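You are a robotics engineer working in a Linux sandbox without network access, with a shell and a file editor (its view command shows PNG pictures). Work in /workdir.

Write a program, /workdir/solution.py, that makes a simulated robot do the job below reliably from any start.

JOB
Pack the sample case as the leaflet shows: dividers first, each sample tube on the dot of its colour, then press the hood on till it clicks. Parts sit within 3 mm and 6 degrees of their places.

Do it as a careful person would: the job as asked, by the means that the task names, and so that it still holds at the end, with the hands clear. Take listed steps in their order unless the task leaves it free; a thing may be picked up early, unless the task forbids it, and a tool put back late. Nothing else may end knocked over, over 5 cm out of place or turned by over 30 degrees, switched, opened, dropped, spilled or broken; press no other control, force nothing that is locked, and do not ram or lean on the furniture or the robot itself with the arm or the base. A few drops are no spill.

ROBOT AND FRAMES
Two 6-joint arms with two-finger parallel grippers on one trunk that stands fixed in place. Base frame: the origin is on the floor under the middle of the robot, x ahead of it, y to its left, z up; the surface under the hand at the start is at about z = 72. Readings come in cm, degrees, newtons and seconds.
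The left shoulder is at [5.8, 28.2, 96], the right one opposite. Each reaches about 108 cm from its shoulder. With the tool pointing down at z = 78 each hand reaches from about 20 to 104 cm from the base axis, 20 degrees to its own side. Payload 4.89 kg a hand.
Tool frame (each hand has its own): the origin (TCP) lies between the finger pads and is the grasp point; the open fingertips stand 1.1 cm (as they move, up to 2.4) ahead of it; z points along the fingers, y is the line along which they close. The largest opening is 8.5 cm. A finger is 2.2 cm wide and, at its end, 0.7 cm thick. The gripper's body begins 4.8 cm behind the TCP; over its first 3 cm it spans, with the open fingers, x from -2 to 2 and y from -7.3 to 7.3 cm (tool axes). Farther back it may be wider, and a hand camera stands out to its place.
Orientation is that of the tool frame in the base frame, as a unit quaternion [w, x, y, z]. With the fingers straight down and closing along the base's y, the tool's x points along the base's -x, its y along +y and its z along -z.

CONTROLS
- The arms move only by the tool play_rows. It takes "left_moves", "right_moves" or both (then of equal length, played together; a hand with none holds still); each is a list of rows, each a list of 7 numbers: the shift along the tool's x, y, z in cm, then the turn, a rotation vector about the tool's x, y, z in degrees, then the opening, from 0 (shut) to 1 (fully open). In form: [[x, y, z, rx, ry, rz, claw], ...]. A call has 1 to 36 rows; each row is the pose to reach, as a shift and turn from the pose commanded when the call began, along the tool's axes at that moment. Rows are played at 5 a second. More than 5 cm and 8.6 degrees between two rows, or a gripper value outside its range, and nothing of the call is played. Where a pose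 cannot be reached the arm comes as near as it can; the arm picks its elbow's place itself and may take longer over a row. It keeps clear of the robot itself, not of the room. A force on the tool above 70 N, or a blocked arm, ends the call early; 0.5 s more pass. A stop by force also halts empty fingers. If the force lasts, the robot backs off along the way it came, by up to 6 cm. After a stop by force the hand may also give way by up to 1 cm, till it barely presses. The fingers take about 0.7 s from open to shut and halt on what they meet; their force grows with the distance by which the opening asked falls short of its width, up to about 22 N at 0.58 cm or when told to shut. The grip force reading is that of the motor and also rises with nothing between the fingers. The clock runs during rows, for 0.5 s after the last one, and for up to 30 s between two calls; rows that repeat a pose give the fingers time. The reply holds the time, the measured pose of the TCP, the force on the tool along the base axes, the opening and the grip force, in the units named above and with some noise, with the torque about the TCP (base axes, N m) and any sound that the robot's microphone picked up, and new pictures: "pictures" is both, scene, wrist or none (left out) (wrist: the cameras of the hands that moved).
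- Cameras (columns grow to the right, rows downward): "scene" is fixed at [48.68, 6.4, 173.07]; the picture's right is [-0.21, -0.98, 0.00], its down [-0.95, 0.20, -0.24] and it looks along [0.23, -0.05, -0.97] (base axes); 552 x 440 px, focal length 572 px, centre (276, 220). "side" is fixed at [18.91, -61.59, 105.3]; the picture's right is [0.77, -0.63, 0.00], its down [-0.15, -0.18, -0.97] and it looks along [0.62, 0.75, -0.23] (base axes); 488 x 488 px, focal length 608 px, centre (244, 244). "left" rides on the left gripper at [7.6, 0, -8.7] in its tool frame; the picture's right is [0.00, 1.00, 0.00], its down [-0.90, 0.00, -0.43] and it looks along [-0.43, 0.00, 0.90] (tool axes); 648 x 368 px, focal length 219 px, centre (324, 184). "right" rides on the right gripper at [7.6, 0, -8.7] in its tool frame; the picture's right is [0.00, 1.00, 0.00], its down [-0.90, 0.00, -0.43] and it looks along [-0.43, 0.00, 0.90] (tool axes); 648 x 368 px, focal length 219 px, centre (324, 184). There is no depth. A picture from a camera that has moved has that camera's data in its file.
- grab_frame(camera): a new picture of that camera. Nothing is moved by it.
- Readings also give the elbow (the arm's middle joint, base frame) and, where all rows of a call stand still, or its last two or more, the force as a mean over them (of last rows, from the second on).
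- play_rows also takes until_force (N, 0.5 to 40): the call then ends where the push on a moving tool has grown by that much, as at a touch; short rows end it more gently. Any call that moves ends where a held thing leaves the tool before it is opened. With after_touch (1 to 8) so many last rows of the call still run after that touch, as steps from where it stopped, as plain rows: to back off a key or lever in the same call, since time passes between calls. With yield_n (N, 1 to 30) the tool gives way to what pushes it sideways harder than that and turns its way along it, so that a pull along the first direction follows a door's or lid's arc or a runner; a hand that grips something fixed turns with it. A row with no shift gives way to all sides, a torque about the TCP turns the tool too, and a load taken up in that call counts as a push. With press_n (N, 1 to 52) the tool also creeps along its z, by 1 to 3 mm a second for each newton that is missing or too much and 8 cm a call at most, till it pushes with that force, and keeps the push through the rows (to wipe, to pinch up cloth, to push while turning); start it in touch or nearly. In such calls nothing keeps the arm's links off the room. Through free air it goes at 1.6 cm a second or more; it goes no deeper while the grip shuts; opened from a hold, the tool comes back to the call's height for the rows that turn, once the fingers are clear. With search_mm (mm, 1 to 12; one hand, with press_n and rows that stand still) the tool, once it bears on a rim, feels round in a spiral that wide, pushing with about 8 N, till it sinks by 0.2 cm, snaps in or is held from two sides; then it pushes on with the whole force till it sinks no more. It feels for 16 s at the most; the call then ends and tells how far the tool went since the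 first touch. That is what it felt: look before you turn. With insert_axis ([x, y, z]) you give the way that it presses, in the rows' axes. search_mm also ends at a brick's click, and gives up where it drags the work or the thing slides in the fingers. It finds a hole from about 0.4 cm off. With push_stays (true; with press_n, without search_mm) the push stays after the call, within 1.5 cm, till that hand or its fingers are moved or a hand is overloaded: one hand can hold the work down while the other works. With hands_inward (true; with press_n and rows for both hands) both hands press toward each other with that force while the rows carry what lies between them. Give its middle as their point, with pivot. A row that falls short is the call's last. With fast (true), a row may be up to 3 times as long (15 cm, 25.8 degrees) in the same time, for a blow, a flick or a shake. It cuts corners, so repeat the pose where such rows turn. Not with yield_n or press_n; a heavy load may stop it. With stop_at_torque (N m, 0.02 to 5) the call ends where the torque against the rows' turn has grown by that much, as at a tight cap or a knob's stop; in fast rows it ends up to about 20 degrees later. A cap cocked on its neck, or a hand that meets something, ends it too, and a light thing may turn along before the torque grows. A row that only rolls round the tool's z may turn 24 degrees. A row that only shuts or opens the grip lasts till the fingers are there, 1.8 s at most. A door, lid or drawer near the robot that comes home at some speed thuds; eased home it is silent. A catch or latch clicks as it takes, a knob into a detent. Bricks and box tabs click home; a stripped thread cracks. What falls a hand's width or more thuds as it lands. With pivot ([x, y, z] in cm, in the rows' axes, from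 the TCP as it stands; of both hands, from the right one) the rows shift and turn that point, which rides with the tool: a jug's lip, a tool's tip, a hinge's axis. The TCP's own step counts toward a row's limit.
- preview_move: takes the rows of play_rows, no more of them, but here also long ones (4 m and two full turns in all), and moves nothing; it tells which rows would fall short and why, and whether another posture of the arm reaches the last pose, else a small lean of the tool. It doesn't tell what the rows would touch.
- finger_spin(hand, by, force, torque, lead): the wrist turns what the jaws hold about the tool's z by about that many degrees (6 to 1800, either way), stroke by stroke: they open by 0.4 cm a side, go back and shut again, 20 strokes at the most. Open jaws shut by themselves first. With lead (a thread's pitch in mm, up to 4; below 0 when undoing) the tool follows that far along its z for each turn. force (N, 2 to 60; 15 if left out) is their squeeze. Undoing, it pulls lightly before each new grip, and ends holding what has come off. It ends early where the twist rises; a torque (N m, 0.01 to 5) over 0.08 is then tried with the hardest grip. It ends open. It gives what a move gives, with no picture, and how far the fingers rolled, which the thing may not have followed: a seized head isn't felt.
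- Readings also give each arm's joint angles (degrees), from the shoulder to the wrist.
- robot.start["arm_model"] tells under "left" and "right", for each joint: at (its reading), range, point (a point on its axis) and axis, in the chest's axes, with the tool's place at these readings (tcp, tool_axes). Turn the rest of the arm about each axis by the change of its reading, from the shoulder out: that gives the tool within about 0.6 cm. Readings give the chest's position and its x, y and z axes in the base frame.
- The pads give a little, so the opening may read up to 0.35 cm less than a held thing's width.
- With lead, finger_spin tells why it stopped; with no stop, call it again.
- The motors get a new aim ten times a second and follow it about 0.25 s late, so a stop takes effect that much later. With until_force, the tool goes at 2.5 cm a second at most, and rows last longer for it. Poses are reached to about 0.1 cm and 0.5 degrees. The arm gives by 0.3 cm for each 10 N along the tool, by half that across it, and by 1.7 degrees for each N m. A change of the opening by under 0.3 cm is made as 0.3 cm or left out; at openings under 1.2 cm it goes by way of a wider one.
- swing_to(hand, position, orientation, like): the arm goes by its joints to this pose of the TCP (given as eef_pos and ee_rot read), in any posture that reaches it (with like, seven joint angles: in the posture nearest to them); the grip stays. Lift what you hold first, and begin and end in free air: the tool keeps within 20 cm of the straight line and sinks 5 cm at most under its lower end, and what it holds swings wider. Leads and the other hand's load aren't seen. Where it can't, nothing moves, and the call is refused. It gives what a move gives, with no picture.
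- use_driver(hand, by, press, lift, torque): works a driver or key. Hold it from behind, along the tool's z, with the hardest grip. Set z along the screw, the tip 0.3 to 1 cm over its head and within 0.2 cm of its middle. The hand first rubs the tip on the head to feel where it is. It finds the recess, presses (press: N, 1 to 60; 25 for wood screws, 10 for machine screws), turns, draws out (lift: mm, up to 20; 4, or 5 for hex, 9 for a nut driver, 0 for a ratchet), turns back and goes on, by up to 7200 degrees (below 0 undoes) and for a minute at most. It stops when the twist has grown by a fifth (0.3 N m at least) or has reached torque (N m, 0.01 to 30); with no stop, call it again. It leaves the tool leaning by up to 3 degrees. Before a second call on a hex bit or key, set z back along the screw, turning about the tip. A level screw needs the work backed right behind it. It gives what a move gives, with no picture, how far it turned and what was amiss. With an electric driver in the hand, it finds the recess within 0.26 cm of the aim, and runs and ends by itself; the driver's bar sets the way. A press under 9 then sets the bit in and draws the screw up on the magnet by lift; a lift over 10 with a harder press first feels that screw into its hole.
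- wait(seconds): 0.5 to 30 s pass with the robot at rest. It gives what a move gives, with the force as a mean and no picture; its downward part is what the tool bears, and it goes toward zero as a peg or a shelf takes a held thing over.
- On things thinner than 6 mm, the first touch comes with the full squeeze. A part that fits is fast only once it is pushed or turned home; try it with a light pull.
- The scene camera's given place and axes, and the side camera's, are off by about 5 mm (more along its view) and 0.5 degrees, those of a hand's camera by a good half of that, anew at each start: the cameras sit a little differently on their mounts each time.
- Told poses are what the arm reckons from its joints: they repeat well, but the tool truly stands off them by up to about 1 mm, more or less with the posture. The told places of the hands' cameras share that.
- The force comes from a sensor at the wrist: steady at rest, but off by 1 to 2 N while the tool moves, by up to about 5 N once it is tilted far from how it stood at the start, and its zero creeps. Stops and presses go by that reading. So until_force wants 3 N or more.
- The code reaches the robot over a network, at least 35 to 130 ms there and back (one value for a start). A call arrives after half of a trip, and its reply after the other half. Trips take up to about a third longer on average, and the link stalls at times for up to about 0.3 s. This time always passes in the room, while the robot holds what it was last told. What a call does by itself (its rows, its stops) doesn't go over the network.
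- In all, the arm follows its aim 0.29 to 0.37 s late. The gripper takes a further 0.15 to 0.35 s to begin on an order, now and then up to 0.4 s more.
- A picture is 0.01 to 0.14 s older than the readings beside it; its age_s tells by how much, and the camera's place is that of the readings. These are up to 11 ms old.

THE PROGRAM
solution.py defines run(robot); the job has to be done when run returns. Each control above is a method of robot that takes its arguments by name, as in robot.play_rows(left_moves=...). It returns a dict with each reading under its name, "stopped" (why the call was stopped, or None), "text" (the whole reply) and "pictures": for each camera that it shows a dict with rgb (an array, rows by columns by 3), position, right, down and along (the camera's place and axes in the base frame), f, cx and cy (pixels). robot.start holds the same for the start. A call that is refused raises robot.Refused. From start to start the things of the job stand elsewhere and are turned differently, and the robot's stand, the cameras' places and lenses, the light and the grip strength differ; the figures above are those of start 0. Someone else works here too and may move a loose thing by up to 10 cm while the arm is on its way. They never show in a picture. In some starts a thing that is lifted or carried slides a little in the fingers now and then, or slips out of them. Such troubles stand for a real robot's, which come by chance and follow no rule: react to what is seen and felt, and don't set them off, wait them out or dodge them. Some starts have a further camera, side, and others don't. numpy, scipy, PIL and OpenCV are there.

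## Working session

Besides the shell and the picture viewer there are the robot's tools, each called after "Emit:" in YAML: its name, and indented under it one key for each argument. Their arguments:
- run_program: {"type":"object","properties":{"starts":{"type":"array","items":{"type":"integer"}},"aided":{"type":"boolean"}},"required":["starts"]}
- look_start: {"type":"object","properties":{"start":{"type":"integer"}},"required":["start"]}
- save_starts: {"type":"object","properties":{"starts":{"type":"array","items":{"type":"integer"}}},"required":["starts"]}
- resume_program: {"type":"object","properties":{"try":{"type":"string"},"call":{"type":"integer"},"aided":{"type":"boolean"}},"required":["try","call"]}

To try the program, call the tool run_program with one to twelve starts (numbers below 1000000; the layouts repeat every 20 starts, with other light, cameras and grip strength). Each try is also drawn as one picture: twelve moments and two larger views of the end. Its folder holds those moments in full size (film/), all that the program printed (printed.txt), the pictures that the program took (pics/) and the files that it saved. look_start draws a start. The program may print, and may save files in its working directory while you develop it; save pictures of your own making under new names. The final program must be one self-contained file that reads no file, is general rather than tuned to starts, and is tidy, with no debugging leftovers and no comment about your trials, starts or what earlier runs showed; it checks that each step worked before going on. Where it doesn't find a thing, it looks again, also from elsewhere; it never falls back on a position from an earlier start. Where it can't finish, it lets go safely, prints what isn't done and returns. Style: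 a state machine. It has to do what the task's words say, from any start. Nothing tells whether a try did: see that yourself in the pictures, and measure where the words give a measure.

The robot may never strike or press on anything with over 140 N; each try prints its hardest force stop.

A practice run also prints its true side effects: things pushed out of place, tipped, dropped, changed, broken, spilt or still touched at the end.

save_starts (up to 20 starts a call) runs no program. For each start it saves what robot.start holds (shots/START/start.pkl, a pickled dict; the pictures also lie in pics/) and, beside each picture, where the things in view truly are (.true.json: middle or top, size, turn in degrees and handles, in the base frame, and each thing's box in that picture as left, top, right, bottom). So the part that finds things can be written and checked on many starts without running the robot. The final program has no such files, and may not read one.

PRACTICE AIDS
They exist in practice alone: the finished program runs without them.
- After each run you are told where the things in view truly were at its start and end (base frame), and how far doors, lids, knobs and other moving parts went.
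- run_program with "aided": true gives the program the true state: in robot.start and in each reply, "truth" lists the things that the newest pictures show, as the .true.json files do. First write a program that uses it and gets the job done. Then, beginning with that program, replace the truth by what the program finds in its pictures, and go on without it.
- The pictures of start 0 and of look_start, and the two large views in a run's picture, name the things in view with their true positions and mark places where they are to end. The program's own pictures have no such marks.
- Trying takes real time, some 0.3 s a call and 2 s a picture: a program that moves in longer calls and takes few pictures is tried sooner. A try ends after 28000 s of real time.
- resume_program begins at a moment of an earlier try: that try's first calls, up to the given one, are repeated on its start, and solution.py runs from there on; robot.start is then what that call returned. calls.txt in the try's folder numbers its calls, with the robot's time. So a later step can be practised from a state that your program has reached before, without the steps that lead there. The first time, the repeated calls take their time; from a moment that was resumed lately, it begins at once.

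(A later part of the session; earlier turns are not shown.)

```bash
cd /workdir && cat src/p2_vision.py
```

```text
# ---------------------------------------------------------------- pictures

# Hue, range of saturation, tolerance and range of lightness, all against the green mat.
PAINTS = {
    'red': (-24, 0.6, 1.8, 0.05, -3, 3),
    'orange': (-57, 0.62, 1.8, 0.04, -3, 3),
    'yellow': (-81, 0.62, 1.8, 0.04, -3, 3),
    'green': (-172, 0.43, 1.0, 0.04, -3, 3),
    'blue': (117, 0.58, 1.4, 0.03, -3, 3),
    'purple': (51, 0.36, 0.9, 0.04, -3, 3),
    'black': (124, 0.2, 0.42, 0.03, -3, -0.05),
    'soot': (114, 0.03, 0.2, 0.06, -3, -0.3),
    'white': (-50, 0.0, 0.08, 0.06, 0.1, 3),
    'grey': (118, 0.03, 0.1, 0.045, -0.9, 0.4),
    'haze': (150, 0.06, 0.11, 0.035, 0.05, 1.0),
    'wood': (-60, 0.27, 0.55, 0.04, -1, 3),
    'mat': (180, 0.2, 0.26, 0.025, -3, 3),
}
MAT_GREEN = 0.22
FAINT = 0.06
RANDOM = np.random.default_rng(0)


class View:
    """A hand camera's picture. `mount` is the camera's error of place, filled in by calibration."""

    def __init__(self, picture, mount, blocks=()):
        self.picture, self.rgb = picture, picture['rgb']
        self.told = move(*picture['position'])
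        self.told[:3, :3] = np.transpose([picture['right'], picture['down'], picture['along']])
        self.focus = picture['f']
        self.centre = np.array([picture['cx'], picture['cy']]) - 0.5
        self.mount, self.blocks = mount, blocks
        self.maps = {}

    def without(self, blocks):
        """The same picture with some things blotted out."""
        return View(self.picture, self.mount, [*self.blocks, *(Block(block.pose, block.half + 0.15) for block in blocks)])

    def camera(self):
        return self.told @ step(self.mount)

    def project(self, points, camera=None):
        local = apply(inv(self.camera() if camera is None else camera), points)
        return local[..., :2] / np.maximum(local[..., 2:], 0.5) * self.focus + self.centre

    def lookup(self, layer, pixels):
        u = np.clip(pixels[..., 0] + 0.5, 0, layer.shape[1] - 1).astype(np.intp)
        v = np.clip(pixels[..., 1] + 0.5, 0, layer.shape[0] - 1).astype(np.intp)
        return layer[v, u]

    @cached_property
    def clear(self):
        """Where the picture isn't blotted out, as by the grippers."""
        mask = np.zeros(self.rgb.shape[:2], np.uint8)
        mask[3:-3, 3:-3] = 1
        for block in self.blocks:
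            if apply(inv(self.camera()), block.corners())[:, 2].max() > 0.5:
                corners = np.clip(self.project(block.corners()), -1e4, 1e4).round().astype(np.int32)
                cv2.fillConvexPoly(mask, cv2.convexHull(corners), 0)
        return mask > 0

    @cached_property
    def tones(self):
        """Lightness and two colour differences, balanced on the mat."""
        r, g, b = cv2.split(np.log(cv2.GaussianBlur(self.rgb.astype(np.float32), (0, 0), 0.7) + 10))
        tones = np.dstack([(r + g + b) / 3, r - g, b - (r + g) / 2])
        sample = tones[::3, ::3][self.clear[::3, ::3]]
        counts, reds, blues = np.histogram2d(*sample[:, 1:].T, bins=(30, 40), range=((-0.8, -0.1), (-0.45, 0.5)))
        i, j = np.unravel_index(cv2.GaussianBlur(counts, (0, 0), 1.5).argmax(), counts.shape)
        mat = np.array([0, reds[i], blues[j]])
        for _ in range(2):
            mat = np.median(sample[np.argsort(norm(sample[:, 1:] - mat[1:], axis=1))[:len(sample) // 5]], axis=0)
        return tones - (mat + (0, MAT_GREEN, 0)).astype(np.float32)

    def paint(self, name):
        """How well each pixel matches a paint, from 0 to 1. A streak is white and thin."""
        if name == 'streak':
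            return cv2.morphologyEx(self.paint('white'), cv2.MORPH_TOPHAT, np.ones((7, 7)))
        if name not in self.maps:
            hue, weak, strong, tolerance, dark, light = PAINTS[name]
            cos, sin = float(np.cos(np.radians(hue))), float(np.sin(np.radians(hue)))
            level, a, b = cv2.split(self.tones)
            along, across = a * cos + b * sin, b * cos - a * sin
            nearest = np.clip(along, weak, strong)
            off = ((along - nearest) ** 2 + across ** 2) / (tolerance + 0.11 * nearest) ** 2
            off += ((level - np.clip(level, dark, light)) / 0.15) ** 2
            if name == 'white':
                off[self.rgb.min(2) > 245] = 0
            self.maps[name] = np.where(self.clear, np.exp(-off / 2), 0)
        return self.maps[name]

    @cached_property
    def channels(self):
        """Red, green, blue and their least, which tells white and grey from colours."""
        return np.dstack([self.rgb, self.rgb.min(2)]).astype(np.float32)

    @cached_property
    def slopes(self):
        smooth = np.log(cv2.GaussianBlur(self.channels, (0, 0), 1.1) + 20)
        return np.stack(np.gradient(smooth, axis=(1, 0)), axis=-1)

    def outline(self, shape, pose, others=()):
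        """The edge points in sight: the points, their pixels, their outward normals and signs."""
        eye = apply(inv(pose), place(self.camera()))
        points, face, side, sign = np.split(shape.edges_from(eye), [3, 6, 9], axis=1)
        sight = unit(eye - points)
        front, flank = (face * sight).sum(1), (side * sight).sum(1)
        pixels = self.project(apply(pose, points))
        along = self.project(apply(pose, points + 0.05 * np.cross(face, side))) - pixels
        normals = unit(along[:, ::-1] * (1, -1))
        outward = self.project(apply(pose, points + 0.05 * side)) - pixels
        normals *= np.sign((normals * outward).sum(1))[:, None]
        seen = (np.maximum(front, flank) > 0.03) & (norm(along, axis=1) > 0.06)
        for offset in (-1.5, 1.5):
            seen &= self.lookup(self.clear, pixels + offset * normals)
        for block in shape.blocks * shape.opaque + [block.at(inv(pose)) for block in others]:
            seen[seen] = ~block.hides(points[seen], eye)
        return points[seen], pixels[seen], normals[seen], (sign[:, 0] * (front > 0.2))[seen]

    def trace(self, pixels, normals, signs, reach):
        """Look across each edge point for the step in the picture: how far off, and how strong."""
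        offsets = np.arange(-reach - 2, reach + 2.01, 0.25)
        profile = 0
        for aside in (-0.8, 0, 0.8):
            start = pixels + aside * normals[:, ::-1] * (1, -1)
            at = (start[:, None] + offsets[:, None] * normals[:, None]).astype(np.float32)
            profile = profile + cv2.remap(self.channels, at, None, cv2.INTER_CUBIC) / 3
        slope = 4 * gaussian_filter1d(profile, 2.4, axis=1, order=1)
        strength = np.where(signs[:, None] > 0, -slope[..., 3], norm(slope[..., :3], axis=2) / 1.7)
        strength /= profile[..., :3].mean((1, 2))[:, None] + 30
        before, here, after = strength[:, 7:-9], strength[:, 8:-8], strength[:, 9:-7]
        peaks = np.where((here >= before) & (here > after), here, 0)
        pick = np.arange(len(pixels)), (peaks * np.exp(-(offsets[8:-8] / reach) ** 2)).argmax(1)
        fine = 0.5 * (before - after)[pick] / np.minimum((before - 2 * here + after)[pick], -1e-9)
        return offsets[8:-8][pick[1]] + 0.25 * np.clip(fine, -1, 1), peaks[pick]


def paint_match(shape, poses, views):
    """How well the shape's spots match the pictures at each of the poses; 1 is a full match."""
    points = np.vstack([points for _, points, _ in shape.spots])
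    points = np.c_[points, np.ones(len(points))].T.astype(np.float32)
    parts = np.cumsum([0] + [len(points) for _, points, _ in shape.spots])
    weights = np.concatenate([np.full(len(points), weight / len(points)) for _, points, weight in shape.spots])
    on, beside = np.maximum(weights, 0), np.maximum(-weights, 0)
    scores = []
    for batch in np.array_split(poses, 1 + len(poses) // 4000):
        score, seen = 0, 0
        for view in views:
            local = (inv(view.camera())[:3] @ batch).astype(np.float32) @ points
            pixels = local[:, :2] * (view.focus / np.maximum(local[:, 2:], 0.5))
            pixels = pixels.transpose(0, 2, 1) + view.centre.astype(np.float32)
            for (name, _, weight), first, last in zip(shape.spots, parts, parts[1:]):
                score = score + weight * view.lookup(view.paint(name), pixels[:, first:last]).mean(1)
            clear = view.lookup(view.clear, pixels)
            share = clear @ on / on.sum()
            score, seen = score - 0.3 * share * (~clear @ beside), seen + share
        scores.append(score / on.sum() / (0.8 * np.maximum(seen, 1) + 0.2 * len(views)))
    return np.concatenate(scores)


def edge_match(outlines, poses, views):
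    score, count = 0, 20
    for view, (points, _, normals, signs) in zip(views, outlines):
        spots = points @ poses[:, :3, :3].transpose(0, 2, 1) + poses[:, None, :3, 3]
        slopes = view.lookup(view.slopes, view.project(spots))
        slope = slopes[..., 0] * normals[:, :1] + slopes[..., 1] * normals[:, 1:]
        strength = np.where(signs > 0, -slope[..., 3], norm(slope[..., :3], axis=2) / 1.7)
        score = score + (strength / (abs(strength) + 0.05)).sum(1)
        count += len(points)
    return score / count


def climb(shape, pose, views, spread, others=(), rounds=(1, 0.7, 0.45, 0.25, 0.15)):
    """Improve a rough pose by trying many around it."""
    for shrink in rounds:
        outlines = [view.outline(shape, pose, others) for view in views]
        outlines = [[values[::2] for values in outline] for outline in outlines]
        tries = RANDOM.normal(size=(220, 6)) * spread * shrink
        tries[0] = 0
        poses = pose @ step(tries)
        scores = paint_match(shape, poses, views) + 1.5 * edge_match(outlines, poses, views)
        pose = pose @ step(tries[np.argsort(-scores)[:4]].mean(0))
    return pose


def edge_marks(shape, pose, views, reach, others=()):
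    """For each view, the shape's points, where their edges lie in the picture, and weighted normals."""
    marks = []
    for view in views:
        points, pixels, normals, signs = view.outline(shape, pose, others)
        if len(points):
            offset, strength = view.trace(pixels, normals, signs, reach)
            weight = np.sqrt(np.clip((strength - 0.012) / 0.06, 0, 1))
            marks.append((view, points, pixels + offset[:, None] * normals, normals * weight[:, None]))
    return marks


def agreement(shape, pose, views, others=()):
    """The share of the shape's edges that the pictures bear out.

    Each picture is given a little slack: it may be shifted, and light faces may bloom in it.
    """
    agree, count = 0, 0
    slack = grid(np.linspace(-1.2, 1.2, 7), np.linspace(-1.2, 1.2, 7), (0, 0.7))
    for view in views:
        points, pixels, normals, signs = view.outline(shape, pose, others)
        if len(points):
            offset, strength = view.trace(pixels, normals, signs, 2.5)
            agree += ((abs(offset - slack @ np.c_[normals, signs].T) < 0.8) & (strength > 0.015)).sum(1).max()
            count += len(points)
    return agree / max(count, 30)


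def notching(points, along, views, others):
    """How plainly some points differ from what lies to both sides of them; middling where they can't be seen."""
    total, count = 3 * FAINT, 3
    for view in views:
        pixels = view.project(points + np.reshape((-0.6, -0.2, -0.1, 0, 0.1, 0.2, 0.6), (-1, 1, 1)) * along)
        seen = view.lookup(view.clear, pixels).all(0) & (norm(pixels[0] - pixels[-1], axis=1) > 4)
        for block in others:
            seen[seen] = ~block.hides(points[seen], place(view.camera()))
        if seen.any():
            left, *middles, right = cv2.remap(view.tones, pixels[:, seen].astype(np.float32), None, cv2.INTER_LINEAR)
            contrast = norm(middles - (left + right) / 2, axis=2) - norm(left - right, axis=1) / 2
            total, count = total + np.clip(contrast, 0, 0.3).sum(1).max(), count + seen.sum()
    return total / count


def misfit(marks, pose, cameras):
    """How many pixels each of the shape's points lies beside its edge in the picture."""
    return np.concatenate([((view.project(apply(pose, points), camera) - pixels) * normals).sum(1)
                           for (view, points, pixels, normals), camera in zip(marks, cameras)] + [[]])


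def solve(errors_at, values, softness, pull, rounds=4):
    """Least squares that discounts errors beyond `softness` and pulls the values toward zero."""
    units = np.eye(len(values))
    for _ in range(rounds):
        errors = errors_at(values)
        slopes = np.array([errors_at(values + 1e-3 * axis) - errors for axis in units]) / 1e-3
        weighted = slopes / (1 + (errors / softness) ** 2)
        values = values - np.linalg.solve(weighted @ slopes.T + pull * units, weighted @ errors + pull * values)
    return values


def fit(shape, pose, views, spread, others=()):
    """Lay the shape's edges on those in the pictures; `spread` tells how freely it may shift and turn."""
    scale = np.diag(spread)[np.flatnonzero(spread)]
    values = np.zeros(len(scale))
    for reach, softness in ((3, 1.5), (2, 0.6), (1.5, 0.4)):
        marks = edge_marks(shape, pose @ step(values @ scale), views, reach, others)
        cameras = [view.camera() for view, *_ in marks]
        values = solve(lambda v: misfit(marks, pose @ step(v @ scale), cameras), values, softness, 1.0)
    return pose @ step(values @ scale)


class Sighting:
    """A pose of a thing, with how well its edges and its paint agree with the pictures."""

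    def __init__(self, shape, pose, views, spread, others=()):
        self.shape, self.pose = shape, fit(shape, pose, views, spread, others)
        self.edges = agreement(shape, self.pose, views, others)
        self.paint = paint_match(shape, self.pose[None], views)[0]
        self.score = self.edges + self.paint

    def convinces(self, doubt=0.0):
        return any(self.edges > edges * (1 - doubt / 3) and self.paint > paint * (1 - doubt)
                   for edges, paint in self.shape.enough)


def search(shape, seeds, views, spread, others=(), count=3, sieves=None):
    """The sightings of a shape near the seed poses that best match the views (or the sieves), the best first."""
    if not len(seeds):
        return []
    scores = paint_match(shape, seeds, sieves or views)
    middle = np.mean([points.mean(0) for _, points, weight in shape.spots if weight > 0], axis=0)
    places = seeds[:, :3, :3] @ middle + seeds[:, :3, 3]
    least, found = 0.55 * scores.max(), []
    while len(found) < count and scores.max() >= max(least, 0.05):
        best = scores.argmax()
        pose = climb(shape, seeds[best], views, spread, others)
        found.append(Sighting(shape, pose, views, spread, others))
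        alike = (seeds[:, :3, :3] * seeds[best, :3, :3]).sum((1, 2)) > 2.6
        scores[(norm(places - places[best], axis=1) < 1.8) & alike] = -1
    return sorted(found, key=lambda sighting: -sighting.score)


def seeds_at(points, yaws):
    """Level poses at some points."""
    poses = np.repeat(np.array([turn('z', yaw) for yaw in yaws], np.float32), len(points), axis=0)
    poses[:, :3, 3] = np.tile(points, (len(yaws), 1))
    return poses


def seeds_around(centre, radius, spacing, yaws):
    """Level poses on the table, on a grid around a point."""
    ticks = np.arange(-(radius // spacing), radius // spacing + 1) * spacing
    spots = np.stack(np.meshgrid(ticks, ticks, 0), axis=-1).reshape(-1, 3)
    return seeds_at(spots[norm(spots, axis=1) <= radius] + (*centre[:2], TABLE), yaws)


def painted_points(paint, views, centre, radius, count=900):
    """The points over the table, around a centre, that have a paint in all the pictures; near ones go first."""
    spots = seeds_around(centre, radius, 0.5, [0])[:, :3, 3]
    points = np.vstack([spots + height * UP for height in np.arange(0.15, 12, 0.6)])
    match, seen = 0, 0
    for view in views:
        pixels = view.project(points)
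        match = match + view.lookup(cv2.GaussianBlur(view.paint(paint), (0, 0), 1.5), pixels)
        seen = seen + view.lookup(view.clear, pixels)
    scores = match / np.maximum(seen + 0.3, 2.3) * (1 - 0.4 * (norm((points - centre)[:, :2], axis=1) / radius) ** 2)
    best = np.argsort(-scores)[:count]
    return points[best[scores[best] >= 0.55 * scores.max()]]


def calibrate(shape, poses, views):
    """Find a camera's error of place from pictures of one thing, given its seeming pose in each.

    Gives the thing's true pose and the share of its edges that agree in the worst picture.
    """
    mount = views[0].mount
    scale = np.array([0.5, 0.5, 0.5, 0.6, 0.6, 0.6])
    start = flat(*place(poses[0])[:2], bearing(poses[0][:, 0]))
    values = np.r_[mount / scale, np.zeros(4)]

    def thing(v):
        return start @ step([v[6], v[7], 0.1 * v[8], 0, 0, 3 * v[9]])

    for softness in (2.0, 0.4, 0.25):
        marks = [mark for pose, view in zip(poses, views) for mark in edge_marks(shape, pose, [view], 1.5)]
        values = solve(lambda v: misfit(marks, thing(v), [view.told @ step(v[:6] * scale) for view, *_ in marks]),
                       values, softness, 0.5, rounds=8)
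        mount[:] = values[:6] * scale
        poses = [thing(values)] * len(views)
    return poses[0], min(agreement(shape, poses[0], [view]) for view in views)
```

```bash
cd /workdir && cat src/p5_world.py
```

```text
# ---------------------------------------------------------------- the table as last seen

class World:
    """Where the case, the rack and the parts are, kept up to date from pictures."""

    def __init__(self):
        self.parts = packing_list()
        self.hood = self.parts[-1]
        self.case = self.rack = None
        self.empty_case, self.rack_shape = case_shape(), rack_shape()

    def case_shape(self):
        packed = [part for part in self.parts[:-1] if part.packed]
        shape = case_shape([part.paint for part in packed if isinstance(part, Tube)])
        for part in packed:
            shape.include(part.shape, part.seat, 1.0 if isinstance(part, Tube) else 0.01)
        return shape

    def walls(self):
        """The case's four walls, then its ledge and its floor."""
        return [block.at(self.case) for block in self.empty_case.blocks]

    def fixtures(self, case=True, rack=True):
        """The bulk of the case and of the rack."""
        blocks = self.walls() if case and self.case is not None else []
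        return blocks + [block.at(self.rack) for block in self.rack_shape.blocks if rack and self.rack is not None]

    def blocks(self, without=None, case=True, rack=True, glass=True):
        """The bulk of all that is known on the table."""
        blocks = self.fixtures(case, rack)
        for part in self.parts:
            if part is not without and (case or not part.packed) and (glass or part is not self.hood):
                blocks += part.blocks()
        return blocks

    def clearance(self, tool, opening, part):
        """How much room a hand has from the table and from all on it but the part."""
        blocks = hand_blocks(tool, opening)
        return min(room(blocks, self.blocks(part)), lowest(blocks) - TABLE)

    def find_case(self, views, radius=14):
        """Update the case's pose; gives how far it has moved, or None if it isn't seen."""
        shape, others = self.case_shape(), self.blocks(case=False, glass=False)
        found = []
        if self.case is not None:
            same = Sighting(shape, self.case, views, 0.4 * LEVEL, others)
            veiled = self.hood.pose is not None and self.in_case(self.hood.middle(), 3)
            if same.edges > 0.7 and same.paint > 0.45 or veiled and same.edges > 0.42:
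                return self.set_case(same.pose)
            found.append(same)
        centre = place(views[0].camera() if self.case is None else self.case)
        found += search(shape, seeds_around(centre, radius, 0.9, range(0, 360, 9)), views, LEVEL, others)
        best = max(found, key=lambda sighting: sighting.score, default=None)
        return self.set_case(best.pose) if best and best.edges > 0.5 and best.score > 0.85 else None

    def set_case(self, pose):
        moved = np.inf if self.case is None else norm(between(self.case, pose) * (1, 1, 1, 0, 0, 0.15))
        self.case = pose
        for part in self.parts:
            if part.packed:
                part.pose = pose @ part.seat
        return moved

    def align(self, views):
        """Take out what error is left in the cameras' places, so that all pictures agree on the case."""
        shape, others = self.case_shape(), self.blocks(case=False, glass=False)
        for view in views:
            seen = fit(shape, self.case, [view], np.array([0.1, 0.1, 0.05, 0.1, 0.1, 0.1]), others)
            view.told = self.case @ inv(seen) @ view.told

    def in_case(self, points, margin=0.0):
        return (abs(apply(inv(self.case), points)[..., :2]) < np.add((9.05, 4.85), margin)).all(-1)

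    def in_rack(self, points, height=3.0):
        return self.rack is not None and (abs(apply(inv(self.rack), points)) < (8.8, 5.5, height)).all(-1)

    def find_rack(self, views, centre, radius):
        """Update the rack's pose, and that of the dividers in it; tells whether it was seen."""
        shape, others = self.rack_shape, self.blocks(rack=False, glass=False)
        found = [] if self.rack is None else [Sighting(shape, self.rack, views, 0.5 * LEVEL, others)]
        if not found or found[0].edges < 0.7 or found[0].paint < 0.3:
            found += search(shape, seeds_around(centre, radius, 0.9, range(0, 180, 9)), views, LEVEL, count=5)
        best = max(found, key=lambda sighting: sighting.score, default=None)
        if best is None or not best.convinces():
            return False
        if self.rack is not None:
            best.pose = nearest([best.pose, best.pose @ turn('z', 180)], self.rack)
            for part in self.parts:
                if isinstance(part, Divider) and part.pose is not None and self.in_rack(part.middle()):
                    part.pose = best.pose @ inv(self.rack) @ part.pose
        self.rack = best.pose
        return True

    def find(self, part, views, centre, radius, fallen=True, doubt=0.0):
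        """Look for a part around a point, standing and, if need be, fallen; tells whether it was seen.

        Some doubt is allowed where a closer look will follow.
        """
        best, most, astray = None, -np.inf, False
        finders = [(self.standing, 0.1), (self.lying, 0.12), (self.on_edge, -0.2), (self.fallen, 0), (self.unmoved, 0)]
        for finder, bonus in finders if fallen else finders[:1]:
            for sighting in finder(part, views, centre, radius):
                misses = sum(norm(part.middle(sighting.pose) - miss) < 2 for miss in part.misses)
                merit = sighting.score + 0.6 * (sighting.edges - 0.8) + bonus - 0.25 * misses
                if merit > most and sighting.convinces(doubt):
                    best, most, astray = sighting, merit, finder != self.standing
            if most > (1.5 if part.home is None else 1.9):
                break
        if best:
            part.shape, part.pose = best.shape, best.pose
        if astray and isinstance(part, Divider):
            part.turn_right_way(views, self.blocks(part, glass=False))
        return bool(best)

    def standing(self, part, views, centre, radius):
        """The sightings of a part that stands as it should: in its seat, in the rack or on the table."""
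        others = self.blocks(part, glass=False)
        found = [Sighting(part.standing, self.case @ part.seat, views, part.play, others)]
        if isinstance(part, Divider):
            return found + self.racked(part, views, centre, radius)
        if isinstance(part, Tube):
            return found + search(part.standing, seeds_around(centre, radius, 0.6, [0]), views, part.play, others, 4)
        seeds = seeds_around(centre, radius, 0.8, range(0, 180, 9))
        return found + search(part.standing, seeds[~self.in_case(seeds[:, :3, 3], 4)], views, part.play, others, 6)

    def racked(self, part, views, centre, radius):
        """The sightings of a divider in the rack's slots: outer ones first, as they are easier to get at."""
        if not self.find_rack(views, centre, radius + 5):
            return []
        taken = [other.middle() for other in self.parts
                 if isinstance(other, Divider) and other is not part and other.pose is not None]
        slots = [self.rack @ move(0, y, FLOOR) for y in sorted(RACK_SLOTS, key=abs, reverse=True)]
        slots = [slot for slot in slots if all(norm(part.middle(slot) - middle) > 1.5 for middle in taken)]
        shape, spread = part.standing, part.play * (1, 1, 0.3, 0.3, 0.3, 0.5)
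        found = [Sighting(shape, climb(shape, slot, views, spread), views, part.play) for slot in slots]
        found = [sighting for sighting in found if sighting.convinces()]
        return [sighting for sighting in found if sighting.edges > max(other.edges for other in found) - 0.15][:1]

    def lying(self, part, views, centre, radius):
        """The sightings of a part in the ways in which it can lie on the table or on the rack."""
        found = []
        spots = seeds_around(centre, radius, 0.6, range(0, 360, 10))
        spots = spots[~self.in_case(spots[:, :3, 3])]
        spots[:, 2, 3] += RACK_TOP * self.in_rack(spots[:, :3, 3])
        for rest in part.rests:
            upward = abs(rest[2, :3]) > 0.7
            spread = np.r_[np.where(upward, 0.08, 0.5), np.where(upward, 6, 0.5)]
            found += self.polish(part, spots @ rest.astype(np.float32), views, spread)
        return found

    def on_edge(self, part, views, centre, radius):
        """The sightings of a divider that has landed upright, by its top alone: its faces may be in the shade."""
        if not isinstance(part, Divider):
            return []
        sieves = self.sieves(part, views)
        feet = painted_points('streak', sieves, centre, radius) - HIGH * UP
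        seeds = seeds_at(feet[feet[:, 2] > TABLE - 0.4], range(0, 180, 4))
        found = search(part.standing, seeds, views, ON_EDGE, self.blocks(part, glass=False), 8, sieves)
        return [sighting for sighting in found
                if self.has_room(part, sighting.pose) and not self.in_rack(place(sighting.pose), RACK_TOP - 0.3)]

    def fallen(self, part, views, centre, radius):
        """The sightings of a part in any attitude, around the points that have its paint."""
        points = painted_points(part.paint, self.sieves(part, views), centre, radius)
        attitudes = (np.array(part.attitudes()) @ move(*-np.array(part.heart))).astype(np.float32)
        corners = np.vstack([block.corners() for block in part.loose.blocks])
        depths = (attitudes[:, 2, :3] @ corners.T).min(1) + attitudes[:, 2, 3]
        i, j = np.nonzero(points[:, 2:] + depths > TABLE - 0.6)
        seeds = attitudes[j]
        seeds[:, :3, 3] += points[i]
        return self.polish(part, seeds, views, part.tumble)

    def unmoved(self, part, views, *_):
        """The sightings of a fallen part where it was last seen."""
        known = part.pose is not None and part.shape is part.loose
        return self.polish(part, part.pose[None], views, part.tumble) if known else []

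    def sieves(self, part, views):
        """The pictures, and the same again without the things that are easily taken for a part."""
        if part.paint != 'white':
            return views
        known = [block for other in self.parts[:-1] if other is not part for block in other.blocks()]
        return views + [view.without(known + self.walls()[:4]) for view in views]

    def polish(self, part, seeds, views, spread):
        """Search for a fallen part, then try again from the best finds and from the poses that look like them."""
        others = self.blocks(part, glass=False)
        found = search(part.loose, seeds, views, spread, others, 12, self.sieves(part, views))
        found = [sighting for sighting in found if self.has_room(part, sighting.pose)][:3]
        starts = [pose for sighting in found for pose in part.lookalikes(sighting.pose)]
        starts += [climb(part.loose, sighting.pose, views, spread, others) for sighting in found]
        again = [Sighting(part.loose, pose, views, spread, others) for pose in starts]
        return found + [sighting for sighting in again if self.has_room(part, sighting.pose)]

    def has_room(self, part, pose):
        """Whether a part can be at a pose: above the table, and not where the case, the rack or another part are."""
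        blocks = [block.at(pose) for block in part.loose.blocks]
        others = [other for other in self.parts[:-1] if other is not part and other.pose is not None]
        core = np.vstack([block.core() for block in blocks])
        solid = self.fixtures() + [block for other in others if other.packed for block in other.blocks()]
        taken = [block.contains(core) for block in solid]
        free = (room(blocks, self.walls()) > -0.5 and np.any(taken, axis=0).mean() < 0.4
                and all(norm(part.middle(pose) - other.middle()) > 0.6 for other in others))
        return lowest(blocks) > TABLE - 0.7 and (free or part is self.hood)

    def refine(self, part, views):
        """Tells whether a part is still where it was last seen; the pose of a standing one is improved."""
        sighting = Sighting(part.shape, part.pose, views, part.play, self.blocks(part, glass=False))
        if part.shape is part.loose:
            return sighting.edges > 0.55 and norm(place(sighting.pose) - place(part.pose)) < 0.8
        there = sighting.convinces(0.3)
        if there:
            part.pose = sighting.pose
        return there

    def confirm(self, part, views):
        """Tells whether the pictures show a part in its seat."""
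        part.shape, part.pose = part.standing, self.case @ part.seat
        return self.refine(part, views) and part.sits_in(self.case)


# ---------------------------------------------------------------- planning

class Plan(NamedTuple):
    cost: float
    hand: Hand = None
    grip: Grip = None
    pose: np.ndarray = None    # of the part


NO_PLAN = Plan(np.inf)


def cheapest(plans, *extras):
    """The best of some plans, with further costs that are worked out only where they can matter."""
    best = NO_PLAN
    for plan in sorted(plans, key=lambda plan: plan.cost):
        cost = plan.cost
        for extra in extras:
            if cost < best.cost:
                cost += extra(plan)
        if cost < best.cost:
            best = plan._replace(cost=cost)
    return best


def crowding(spare):
    return 10 * max(0.3 - spare, 0) + 40 * max(-spare, 0) if spare > -0.25 else np.inf


def plan_seat(world, part, hand, grip):
    """Which way round the part best goes into the case."""
    plans = [Plan(max(hand.effort(raised(seat @ grip.pose, height)) for height in (0, 9)), hand, grip, seat)
             for seat in part.seats(world.case)]
    return cheapest(plans, lambda plan: crowding(world.clearance(plan.pose @ grip.pose, grip.width + 1.2, part)))


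def plan_hand_over(world, part, giver, held):
    """Where one hand should offer the part, and how the other then takes it."""
    taker, plans = giver.other, []
    giving = hand_blocks(held.pose, held.opening)
    for yaw, grip in itertools.product(part.twins, part.grips()[:5]):
        grip = grip._replace(pose=turn('z', yaw) @ grip.pose)
        ways = np.array([-held.pose[:3, 2], -grip.pose[:3, 2]])
        if not -0.6 < ways[0] @ ways[1] < 0.6 or grip.pose[:3, 0] @ ways[0] > 0.3:
            continue
        up, across = unit(ways.sum(0)), unit(ways[0] - ways[1]) * giver.side
        upright = np.eye(4)
        upright[:3, :3] = np.cross(across, up), across, up
        for lean in (-20, 0, 20):
            pose = move(60, 0, TABLE + 20) @ turn('y', lean) @ upright
            plans.append(Plan(giver.effort(pose @ held.pose) + taker.effort(grip.tool(pose, 5)) + grip.cost, taker, grip, pose))
    return cheapest(plans, lambda plan: crowding(room(hand_blocks(plan.grip.pose, plan.grip.opening), giving) - 0.4),
                    lambda plan: plan_seat(world, part, taker, plan.grip).cost)


def plan_grasp(world, part, hands, shift=(0, 0, 0)):
    """The hand, the grip and the way round that are easiest at both ends and clear of other things."""
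    plans, onward = [], {}
    for hand, yaw, grip in itertools.product(hands, part.twins, part.grips()):
        pose = move(*shift) @ part.pose @ turn('z', yaw)
        tool = pose @ grip.pose
        if 180 - tilt(tool) < 48:
            cost = max(hand.effort(tool), hand.effort(raised(tool, 9))) + ((180 - tilt(tool)) / 14) ** 2 + grip.cost
            cost += 6 * sum(norm(between(tool, fumble) * (1, 1, 1, 0.15, 0.15, 0.15)) < 1 for fumble in part.fumbles)
            plans.append(Plan(cost + 0.2 * (hand is not hands[0]), hand, grip, pose))

    def next_step(plan):
        key = plan.hand, plan.grip.pose.tobytes()
        if key not in onward:
            onward[key] = (plan_seat if plan.grip.final else plan_hand_over)(world, part, plan.hand, plan.grip).cost
        return onward[key]

    def coming(plan):
        tools = [plan.grip.tool(plan.pose, distance) for distance in (0, 1.3, 2.6)]
        return crowding(min(world.clearance(tool, plan.grip.opening, part) for tool in tools))

    def closing(plan):
        return min(40 * max(-world.clearance(plan.pose @ plan.grip.pose, plan.grip.width, part) - 0.05, 0), 12)

    return cheapest(plans, coming, closing, next_step)


def plan_nudge(world, part, hands):
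    """Where the shut fingers set out to shift a fallen part, their way, and whether it leans.

    A divider that leans is swept off by its upper edge. What lies is drawn to where a grip fits.
    """
    def spare(way):
        return room([block.at(move(*way)) for block in part.blocks()], world.blocks(part))

    rising = part.pose[:3, 2] * np.sign(part.pose[2, 2])
    leans = isinstance(part, Divider) and rising[2] > 0.2
    if leans:
        way = -unit(rising * (1, 1, 0))
        start, way = part.middle() + HIGH / 2 * rising - 1.5 * way - 0.15 * UP, 3 * way
    else:
        start = part.middle() + (part.middle()[2] - lowest(part.blocks())) * UP
        ways = apply(turn('z', bearing(rising)), np.vstack([1.5 * circle(8), 4.5 * circle(8)]))
        ways = sorted(ways, key=lambda way: -min(spare(way), spare(way / 2)))
        ways = [way for way in ways[:8] if spare(way) > min(spare(ways[0]), 0) - 0.1]
        way = min(ways, key=lambda way: plan_grasp(world, part, hands, way).cost + norm(way))
    tools = [move(*start + fingertip(0) * UP) @ turn('z', yaw) @ DOWN for yaw in range(0, 360, 15)]
    plans = [Plan(hand.effort(tool), hand, None, tool) for hand in hands for tool in tools]
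    return cheapest(plans, lambda plan: crowding(world.clearance(plan.pose, 0, part))), move(*way), leans
```

```bash
cd /workdir && cat src/p6_job.py
```

```text
# ---------------------------------------------------------------- the job

PATIENCE = 10                                  # setbacks with one part, before it is given up
BOTH_SIDES = ((-8, 16), (-8, -16))             # pitch and roll of the hand for each picture
ALL_ROUND = ((-4, 25), (-24, 0), (-4, -25))


class State(Enum):
    CALIBRATE = auto()
    SURVEY = auto()
    CHOOSE = auto()
    LOCATE = auto()
    SEEK = auto()
    NUDGE = auto()
    PICK = auto()
    HAND_OVER = auto()
    CARRY = auto()
    INSERT = auto()
    CHECK = auto()
    INSPECT = auto()
    PRESS = auto()
    RECOVER = auto()
    PUT_BACK = auto()
    GIVE_UP = auto()
    SET_DOWN = auto()
    FINISH = auto()
    STOPPED = auto()


WAY_OUT = {State.GIVE_UP: State.SET_DOWN, State.SET_DOWN: State.FINISH, State.FINISH: State.STOPPED}


class Job:
    """The state machine. Each state is the method of its name, which returns the next state."""

    def __init__(self, robot):
        self.rig, self.world = Rig(robot), World()
        self.uncalibrated = list(self.rig.hands)
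        self.part = None                 # the part in work
        self.hand = self.rig.hands[1]    # the hand that works on it
        self.grip = None                 # how the hand holds it; None while it doesn't
        self.origin = None               # the tool's pose where it was picked up
        self.setbacks = 0                # since the last part went in
        self.retries = 0                 # since the hand took hold

    def run(self):
        state = State.CALIBRATE
        while state is not State.STOPPED:
            try:
                state = getattr(self, state.name.lower())()
            except Trouble as trouble:
                print(f'{state.name.lower()} {self.part.name if self.part else "camera"}: {trouble}')
                self.setbacks += 1
                remedy = State.PUT_BACK if isinstance(trouble, Misfit) else State.RECOVER
                state = WAY_OUT.get(state, remedy if self.setbacks < PATIENCE else State.GIVE_UP)

    # -- looking round

    def overview(self, hand):
        """Pictures of the table from high up, on this hand's side; from other places after each setback."""
        hand.take_turn()
        y, z = 6 + hand.side * (16, 26, 8)[self.setbacks % 3], TABLE + (29, 24)[self.setbacks % 2]
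        stands = ((44, 0), (60, 0), (78, 10)) if self.setbacks else ((56, 0), (78, 10))
        return [hand.look(flat(x, y, 0, z) @ DOWN @ turn('y', -lean), FULL_OPENING) for x, lean in stands]

    def panorama(self):
        """Pictures of the whole table, and the middle of what they show."""
        views = [view for hand in self.rig.hands[::-1] for view in self.overview(hand)]
        self.world.find_case(views, 40)
        return views, np.mean([place(view.camera()) for view in views], axis=0) + (12, 0, 0)

    def look_round(self, hand, point, distance, yaw, slants):
        """Pictures of a point from several sides."""
        hand.take_turn()
        return [hand.look(hand.viewpoint(point, distance, yaw, *slant), FULL_OPENING) for slant in slants]

    def calibrate(self):
        """Learn where a hand's camera truly sits, from pictures of the case."""
        hand, world = self.uncalibrated[0], self.world
        hand.mount[:] = 0
        shape = world.case_shape()

        def seeming_pose(views, centre, radius):
            found = search(shape, seeds_around(centre, radius, 0.9, range(0, 360, 9)), views, UNCALIBRATED)
            if not found or found[0].edges < 0.55 or found[0].paint < 0.35:
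                raise Trouble('the case is not in sight')
            return found[0].pose

        pose = seeming_pose(self.overview(hand), place(hand.pose) - (8, 0, 0), 42)
        poses, views = [], []
        for stand in ((32, 0, 0, 0), (21, -75, 0, 0), (22, -30, 0, 28), (22, 0, -25, 0), (22, 30, 0, -28), (21, 75, 0, 0)):
            views.append(hand.look(hand.viewpoint(place(pose), *stand)))
            pose = seeming_pose(views[-1:], place(pose), 13)
            poses.append(pose)
        pose, share = calibrate(shape, poses, views)
        if share < 0.6:
            raise Trouble('the pictures of the case disagree')
        world.set_case(pose)
        self.uncalibrated.pop(0)
        return State.CALIBRATE if self.uncalibrated else State.SURVEY

    def survey(self):
        """Note where everything is."""
        views, centre = self.panorama()
        for part in self.world.parts:
            self.world.find(part, views, centre, 48, fallen=False, doubt=0.4)
        self.setbacks = 0
        return State.CHOOSE

    def choose(self):
        """Go on to the next part; the dividers, and then the tubes, are first looked over together."""
        parts = self.world.parts
        self.part = next((part for part in parts if not part.packed), None)
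        if self.part is None:
            return State.FINISH
        if any(part.packed and not part.inspected and type(part) is not type(self.part) for part in parts):
            return State.INSPECT
        return State.SEEK if self.part.pose is None else State.LOCATE

    def seek(self):
        """Look for a lost part: with each hand around where it was last seen, then all over the table."""
        part, world = self.part, self.world
        spot = None if part.pose is None else np.r_[part.middle()[:2], TABLE + 2]
        part.pose = None
        if spot is not None and len(part.misses) % 3 < 2:
            for hand in sorted(self.rig.hands, key=lambda hand: norm(hand.base - spot)):
                if hand.side * spot[1] > -15:
                    views = self.look_round(hand, spot, 28, 0, ALL_ROUND)
                    world.find_case(views)
                    if world.find(part, views, spot, part.stray, doubt=0.15):
                        return State.LOCATE
        if not world.find(part, *self.panorama(), 48, doubt=0.4):
            raise Trouble('it is nowhere in sight')
        return State.LOCATE

    # -- taking a part

    def locate(self):
        """Look at the part from close by, till it is seen where the hand expects it."""
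        part, world = self.part, self.world
        for _ in range(3):
            plan = plan_grasp(world, part, (self.hand, self.hand.other))
            expected = part.middle()
            hand = self.hand = plan.hand or min(self.rig.hands, key=lambda hand: norm(hand.base - expected))
            yaw = -hand.posture(plan.pose @ plan.grip.pose).roll if plan.hand else 0
            views = self.look_round(hand, expected, 21, yaw, ALL_ROUND if self.setbacks else BOTH_SIDES)
            if not world.find(part, views, expected, 13):
                part.misses.append(expected)
                raise Trouble('it is not where it was')
            if norm(part.middle() - expected) < 3:
                break
        if part.sits_in(world.case) and (part is not world.hood or self.rig.clicked):
            part.inspected = True
            return self.done()
        return State.PICK

    def nudge(self):
        """Shift a part that no grip fits."""
        part = self.part
        part.fumbles = []
        (_, hand, _, tool), way, leans = plan_nudge(self.world, part, self.rig.hands)
        if hand is None or part.shape is not part.loose:
            part.misses.append(part.middle())
            raise Trouble('no hand can get at it')
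        self.hand = hand
        hand.take_turn()
        hand.travel(raised(tool, CLEAR_HEIGHT - lowest(hand_blocks(tool, 0))), 0)
        touched = hand.feel(raised(tool, 0 if leans else -0.6))
        if leans:
            hand.go(raised(hand.aim, 0.3 * touched))
            hand.feel(way @ hand.aim)
        elif touched:
            hand.push(5)
            hand.go(way @ hand.aim, pace=0.25, press_n=5)
        raise Trouble('it had to be moved clear first')

    def pick(self):
        part, world = self.part, self.world
        _, hand, grip, pose = plan_grasp(world, part, (self.hand, self.hand.other))
        if hand is None or len(part.fumbles) > 1 and not grip.final:
            return State.NUDGE
        if part.home is None:
            part.home = flat(*part.middle()[:2], bearing(pose[:, 0]))
        self.hand, part.pose = hand, pose
        part.fumbles.append(grip.tool(pose))
        hand.take_turn()
        ready = grip.tool(part.pose, 3)
        hand.travel(raised(ready, max(CLEAR_HEIGHT - lowest(hand_blocks(ready, grip.opening)), 0)), grip.opening)
        if hand.feel(ready, hold=2, pictures='wrist'):
            raise Trouble('something is in the way')
        if not world.refine(part, [hand.view(self.rig.reply['pictures'][hand.name])]):
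            raise Trouble('it is no longer there')
        self.take(hand, grip)
        self.origin = hand.pose
        part.misses, part.fumbles = [], []
        if isinstance(part, Divider) and grip.final and world.in_case(part.middle()):
            hand.feel(grip.tool(part.levelled()), force=8, pace=0.3)    # askew, it would bind in a notch
        return State.CARRY if grip.final else State.HAND_OVER

    def take(self, hand, grip):
        """Close a hand on the part. One that lies flat is pinched with the fingertips down on what it lies on."""
        part = self.part
        pinch = isinstance(part, Divider) and grip.width > 1
        hand.go(grip.tool(part.pose, 2.6))
        hand.feel(grip.tool(part.pose, -0.35 if pinch else 0), pace=0.3 if pinch else 0.5)
        if norm(place(hand.pose) - place(grip.tool(part.pose))) > 0.5:
            raise Trouble('the fingers met something')
        if pinch:
            hand.go(hand.aim @ move(z=fingertip(grip.opening) - fingertip(grip.width)))
        hand.grip(0)
        if not hand.holds(grip.width):
            hand.grip(grip.opening)
            raise Trouble('the fingers missed it')
        self.hand, self.grip, self.retries = hand, grip, 0
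        part.shape = part.loose
        self.check_hold()

    def check_hold(self):
        self.part.pose = self.hand.pose @ inv(self.grip.pose)
        if not self.hand.holds(self.grip.width):
            raise Trouble('it is not in the fingers')

    def lift(self):
        self.hand.other.park()
        self.hand.rise([block.at(inv(self.grip.pose)) for block in self.part.shape.blocks], pace=1.5)
        self.check_hold()

    def see_hold(self, views):
        """See how the part truly sits in the fingers, if that can be made out."""
        part, spread = self.part, self.grip.slide()
        others = self.world.blocks(part, glass=False)
        starts = [part.pose, climb(part.shape, part.pose, views, spread, others)]
        best = max((Sighting(part.shape, start, views, spread, others) for start in starts),
                   key=lambda sighting: sighting.edges)
        if best.edges > 0.4:
            part.pose, self.grip = best.pose, self.grip._replace(pose=inv(best.pose) @ self.hand.pose)

    def hand_over(self):
        """Pass a fallen part to the other hand, which takes it the way it has to go in."""
        part, giver = self.part, self.hand
        self.lift()
        _, taker, grip, pose = plan_hand_over(self.world, part, giver, self.grip)
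        if taker is None:
            raise Trouble('the other hand can not take it over')
        giver.go(placed(giver.aim, (*place(giver.aim)[:2], pose[2, 3])), pace=3)
        giver.travel(pose @ self.grip.pose, pace=3)
        for distance in (12, 4):
            views = [taker.look(grip.tool(part.pose if distance < 12 else pose, distance), grip.opening), giver.look()]
            self.check_hold()
            self.see_hold(views)
        held = self.grip
        self.take(taker, grip)
        giver.grip(held.opening)
        giver.go(giver.aim @ move(z=-8), pace=2)
        return State.CARRY

    # -- putting it in

    def above_seat(self, height):
        """The tool's pose that holds the part so high over its seat, the same way round as it is now."""
        return raised(nearest(self.part.seats(self.world.case), self.part.pose) @ self.grip.pose, height)

    def height(self):
        """How high the held part is over its seat."""
        return self.hand.pose[2, 3] - self.above_seat(0)[2, 3]

    def carry(self):
        """Bring the part over its seat, following the case if that has been moved."""
        part, hand, world = self.part, self.hand, self.world
        for _ in range(3):
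            self.lift()
            seat = plan_seat(world, part, hand, self.grip).pose
            if seat is None:
                raise Trouble('its seat is out of reach')
            view = hand.look(raised(seat @ self.grip.pose, CLEAR_HEIGHT - seat[2, 3]), pace=3)
            self.check_hold()
            moved = world.find_case([view])
            if moved is None:
                raise Trouble('the case is not in sight')
            if moved < 1:
                return State.INSERT
        raise Trouble('the case does not stay in one place')

    def side_view(self, point):
        """A pose for the free hand from which it sees a point slantwise, along the line on which the fingers close."""
        hand, other = self.hand, self.hand.other
        busy = hand_blocks(hand.pose, hand.gap) + self.part.blocks()
        options = []
        for azimuth, distance in itertools.product(range(40, 149, 12), (27, 30, 34, 40)):
            lens = (flat(*point[:2], other.side * (azimuth - 90), point[2]) @ turn('x', -53 * other.side)
                    @ move(z=distance))
            tool = lens @ turn('x', 33 * other.side) @ DOWN @ turn('y', 10) @ move(*-np.array(LENS))
            askew = 1 - abs(unit(place(lens)[:2] - point[:2]) @ hand.pose[:2, 1])
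            options.append((other.effort(tool) + 6 * askew + distance / 6 + RANDOM.uniform(0, self.setbacks), tool))
        for cost, tool in sorted(options, key=lambda option: option[0]):
            blocks = hand_blocks(tool, 0)
            if np.isfinite(cost) and lowest(blocks) > CLEAR_HEIGHT and room(blocks, busy) > 2.9:
                return tool
        raise Trouble('the free hand finds no place to look from')

    def both_views(self):
        """What the two hands see of the case, which has to be where it was."""
        views = [self.hand.look(self.hand.aim), self.hand.other.look()]
        moved = self.world.find_case(views)
        if moved is None or moved > 1:
            raise Trouble('the case is not where it was')
        self.world.align(views)
        return views

    def aim_from(self, height):
        """Stop a little over a height, see how the part hangs there, and set it right."""
        if self.hand.feel(self.above_seat(height + 0.7), hold=1):
            raise Trouble('something is in the way')
        self.check_hold()
        self.see_hold(self.both_views())
        self.hand.go(self.above_seat(height + 0.5), hold=1)

    def lower(self):
        """Let the part down by feel; tells whether it came to rest in its seat.

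        Where it catches on an edge it is jiggled, or eased up and set down a little aside.
        """
        part, hand = self.part, self.hand
        axes = part.pose[:3, :2].T
        for jiggle, aside in ((0, 0), (0.18, 0), (0, (1, 1)), (0, (-1, -1)), (0, (1, -1)), (0, (-1, 1)), (0.3, 0)):
            shift = move(*0.11 * np.multiply(aside, (1, 1)) @ axes)
            if jiggle:
                hand.jiggle(axes, jiggle)
            if aside:
                hand.follow([raised(hand.aim, 0.3)] + 2 * [shift @ self.above_seat(self.height() + 0.3)])
            touched = any(hand.feel(shift @ self.above_seat(height), pace=pace)
                          for height, pace in ((part.entry - 0.5, 0.15), (-0.4, 0.3)) if height < self.height() - 0.1)
            self.check_hold()
            if self.height() < part.slack:
                return touched
        return False

    def insert(self):
        part, hand = self.part, self.hand
        hand.other.travel(self.side_view(apply(self.world.case @ part.seat, 5 * UP)), 0)
        if part.hover > part.entry:
            self.aim_from(part.hover)
        for _ in range(3):
            self.aim_from(part.entry)
            if self.lower():
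                return State.PRESS if part is self.world.hood else State.CHECK
            hand.go(self.above_seat(part.entry + 1), pace=1)
        raise Misfit('it does not go in')

    def let_go(self):
        self.hand.grip(min(self.grip.width + 1.2, FULL_OPENING))
        self.grip = None
        self.hand.rise()

    def check(self):
        """Let go, and look whether the part sits in its place."""
        self.let_go()
        if not self.world.confirm(self.part, self.both_views()):
            raise Trouble('it does not sit right')
        return self.done()

    def done(self):
        print(f'packed the {self.part.name}')
        self.part.packed, self.part.shape = True, self.part.standing
        self.setbacks = 0
        return State.CHOOSE

    def inspect(self):
        """Look over the packed parts before the next kind goes in; one that is amiss is taken up again."""
        world = self.world
        views = self.look_round(self.hand, apply(world.case, 3 * UP), 22, 0, ((-8, 12), (-8, -12)))
        if world.find_case(views) is None:
            raise Trouble('the case is not in sight')
        for part in world.parts:
            if part.packed and not part.inspected:
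                part.packed = part.inspected = world.confirm(part, views)
        return State.CHOOSE

    def press(self):
        """Press the hood down, harder by steps, till it clicks."""
        for force in (8, 14, 20, 27, 34, 42, 50):
            if not self.rig.clicked:
                self.hand.push(force)
        self.hand.push(2)
        if not self.rig.clicked or self.height() > 0.4:
            raise Trouble('it does not click')
        self.let_go()
        return self.done()

    # -- when something has gone wrong

    def holding(self):
        if self.grip and not self.hand.holds(self.grip.width):
            self.part.pose, self.grip = self.hand.pose @ inv(self.grip.pose), None
        return self.grip is not None

    def recover(self):
        """Get clear. A lost part is sought; with one still held, the case is. After some tries it is taken anew."""
        hand, world = self.hand, self.world
        if not self.holding():
            for each in (hand, hand.other):
                each.rise()
            if self.uncalibrated:
                return State.CALIBRATE
            return State.SEEK if self.part else State.SURVEY
        if not self.grip.final:
            hand.other.go(hand.other.aim @ move(z=-6), pace=2)
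        self.retries += 1
        if self.retries == 3:
            return State.PUT_BACK
        if not self.grip.final:
            return State.HAND_OVER
        self.lift()
        views = [hand.look(hand.viewpoint(place(world.case), 34), pace=3)]
        self.check_hold()
        views.append(hand.other.look(self.side_view(apply(world.case, 5 * UP)), 0))
        world.find_case(views, 20)
        return State.CARRY

    def take_back(self):
        """Bring the held part over the place where it first stood or, if it isn't held upright, where it lay."""
        part, hand = self.part, self.hand
        self.lift()
        tools = [self.grip.tool(part.home @ turn('z', yaw)) for yaw in part.twins] if self.grip.final else [self.origin]
        hand.travel(min((raised(tool, hand.aim[2, 3] - tool[2, 3]) for tool in tools), key=hand.effort), pace=3)
        self.check_hold()

    def put_down(self):
        """Lower the held part till it rests on something, and let go."""
        try:
            self.hand.feel(raised(self.hand.aim, TABLE - 0.3 - lowest(self.part.blocks())))
        finally:
            self.part.pose = self.hand.pose @ inv(self.grip.pose)
            self.let_go()

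    def put_back(self):
        """Set the held part down, to take it anew once the ones last packed have been looked over."""
        self.take_back()
        self.put_down()
        packed = [part for part in self.world.parts if part.packed]
        for part in packed:
            part.inspected = type(part) is not type(packed[-1])
        return State.INSPECT

    def give_up(self):
        if self.holding():
            self.take_back()
        return State.SET_DOWN

    def set_down(self):
        if self.holding():
            self.put_down()
        return State.FINISH

    def finish(self):
        missing = [part.name for part in self.world.parts if not part.packed]
        print('Not done: ' + ', '.join(missing) if missing else 'The case is packed and shut.')
        for hand in self.rig.hands:
            hand.park()
        return State.STOPPED


def run(robot):
    Job(robot).run()
```

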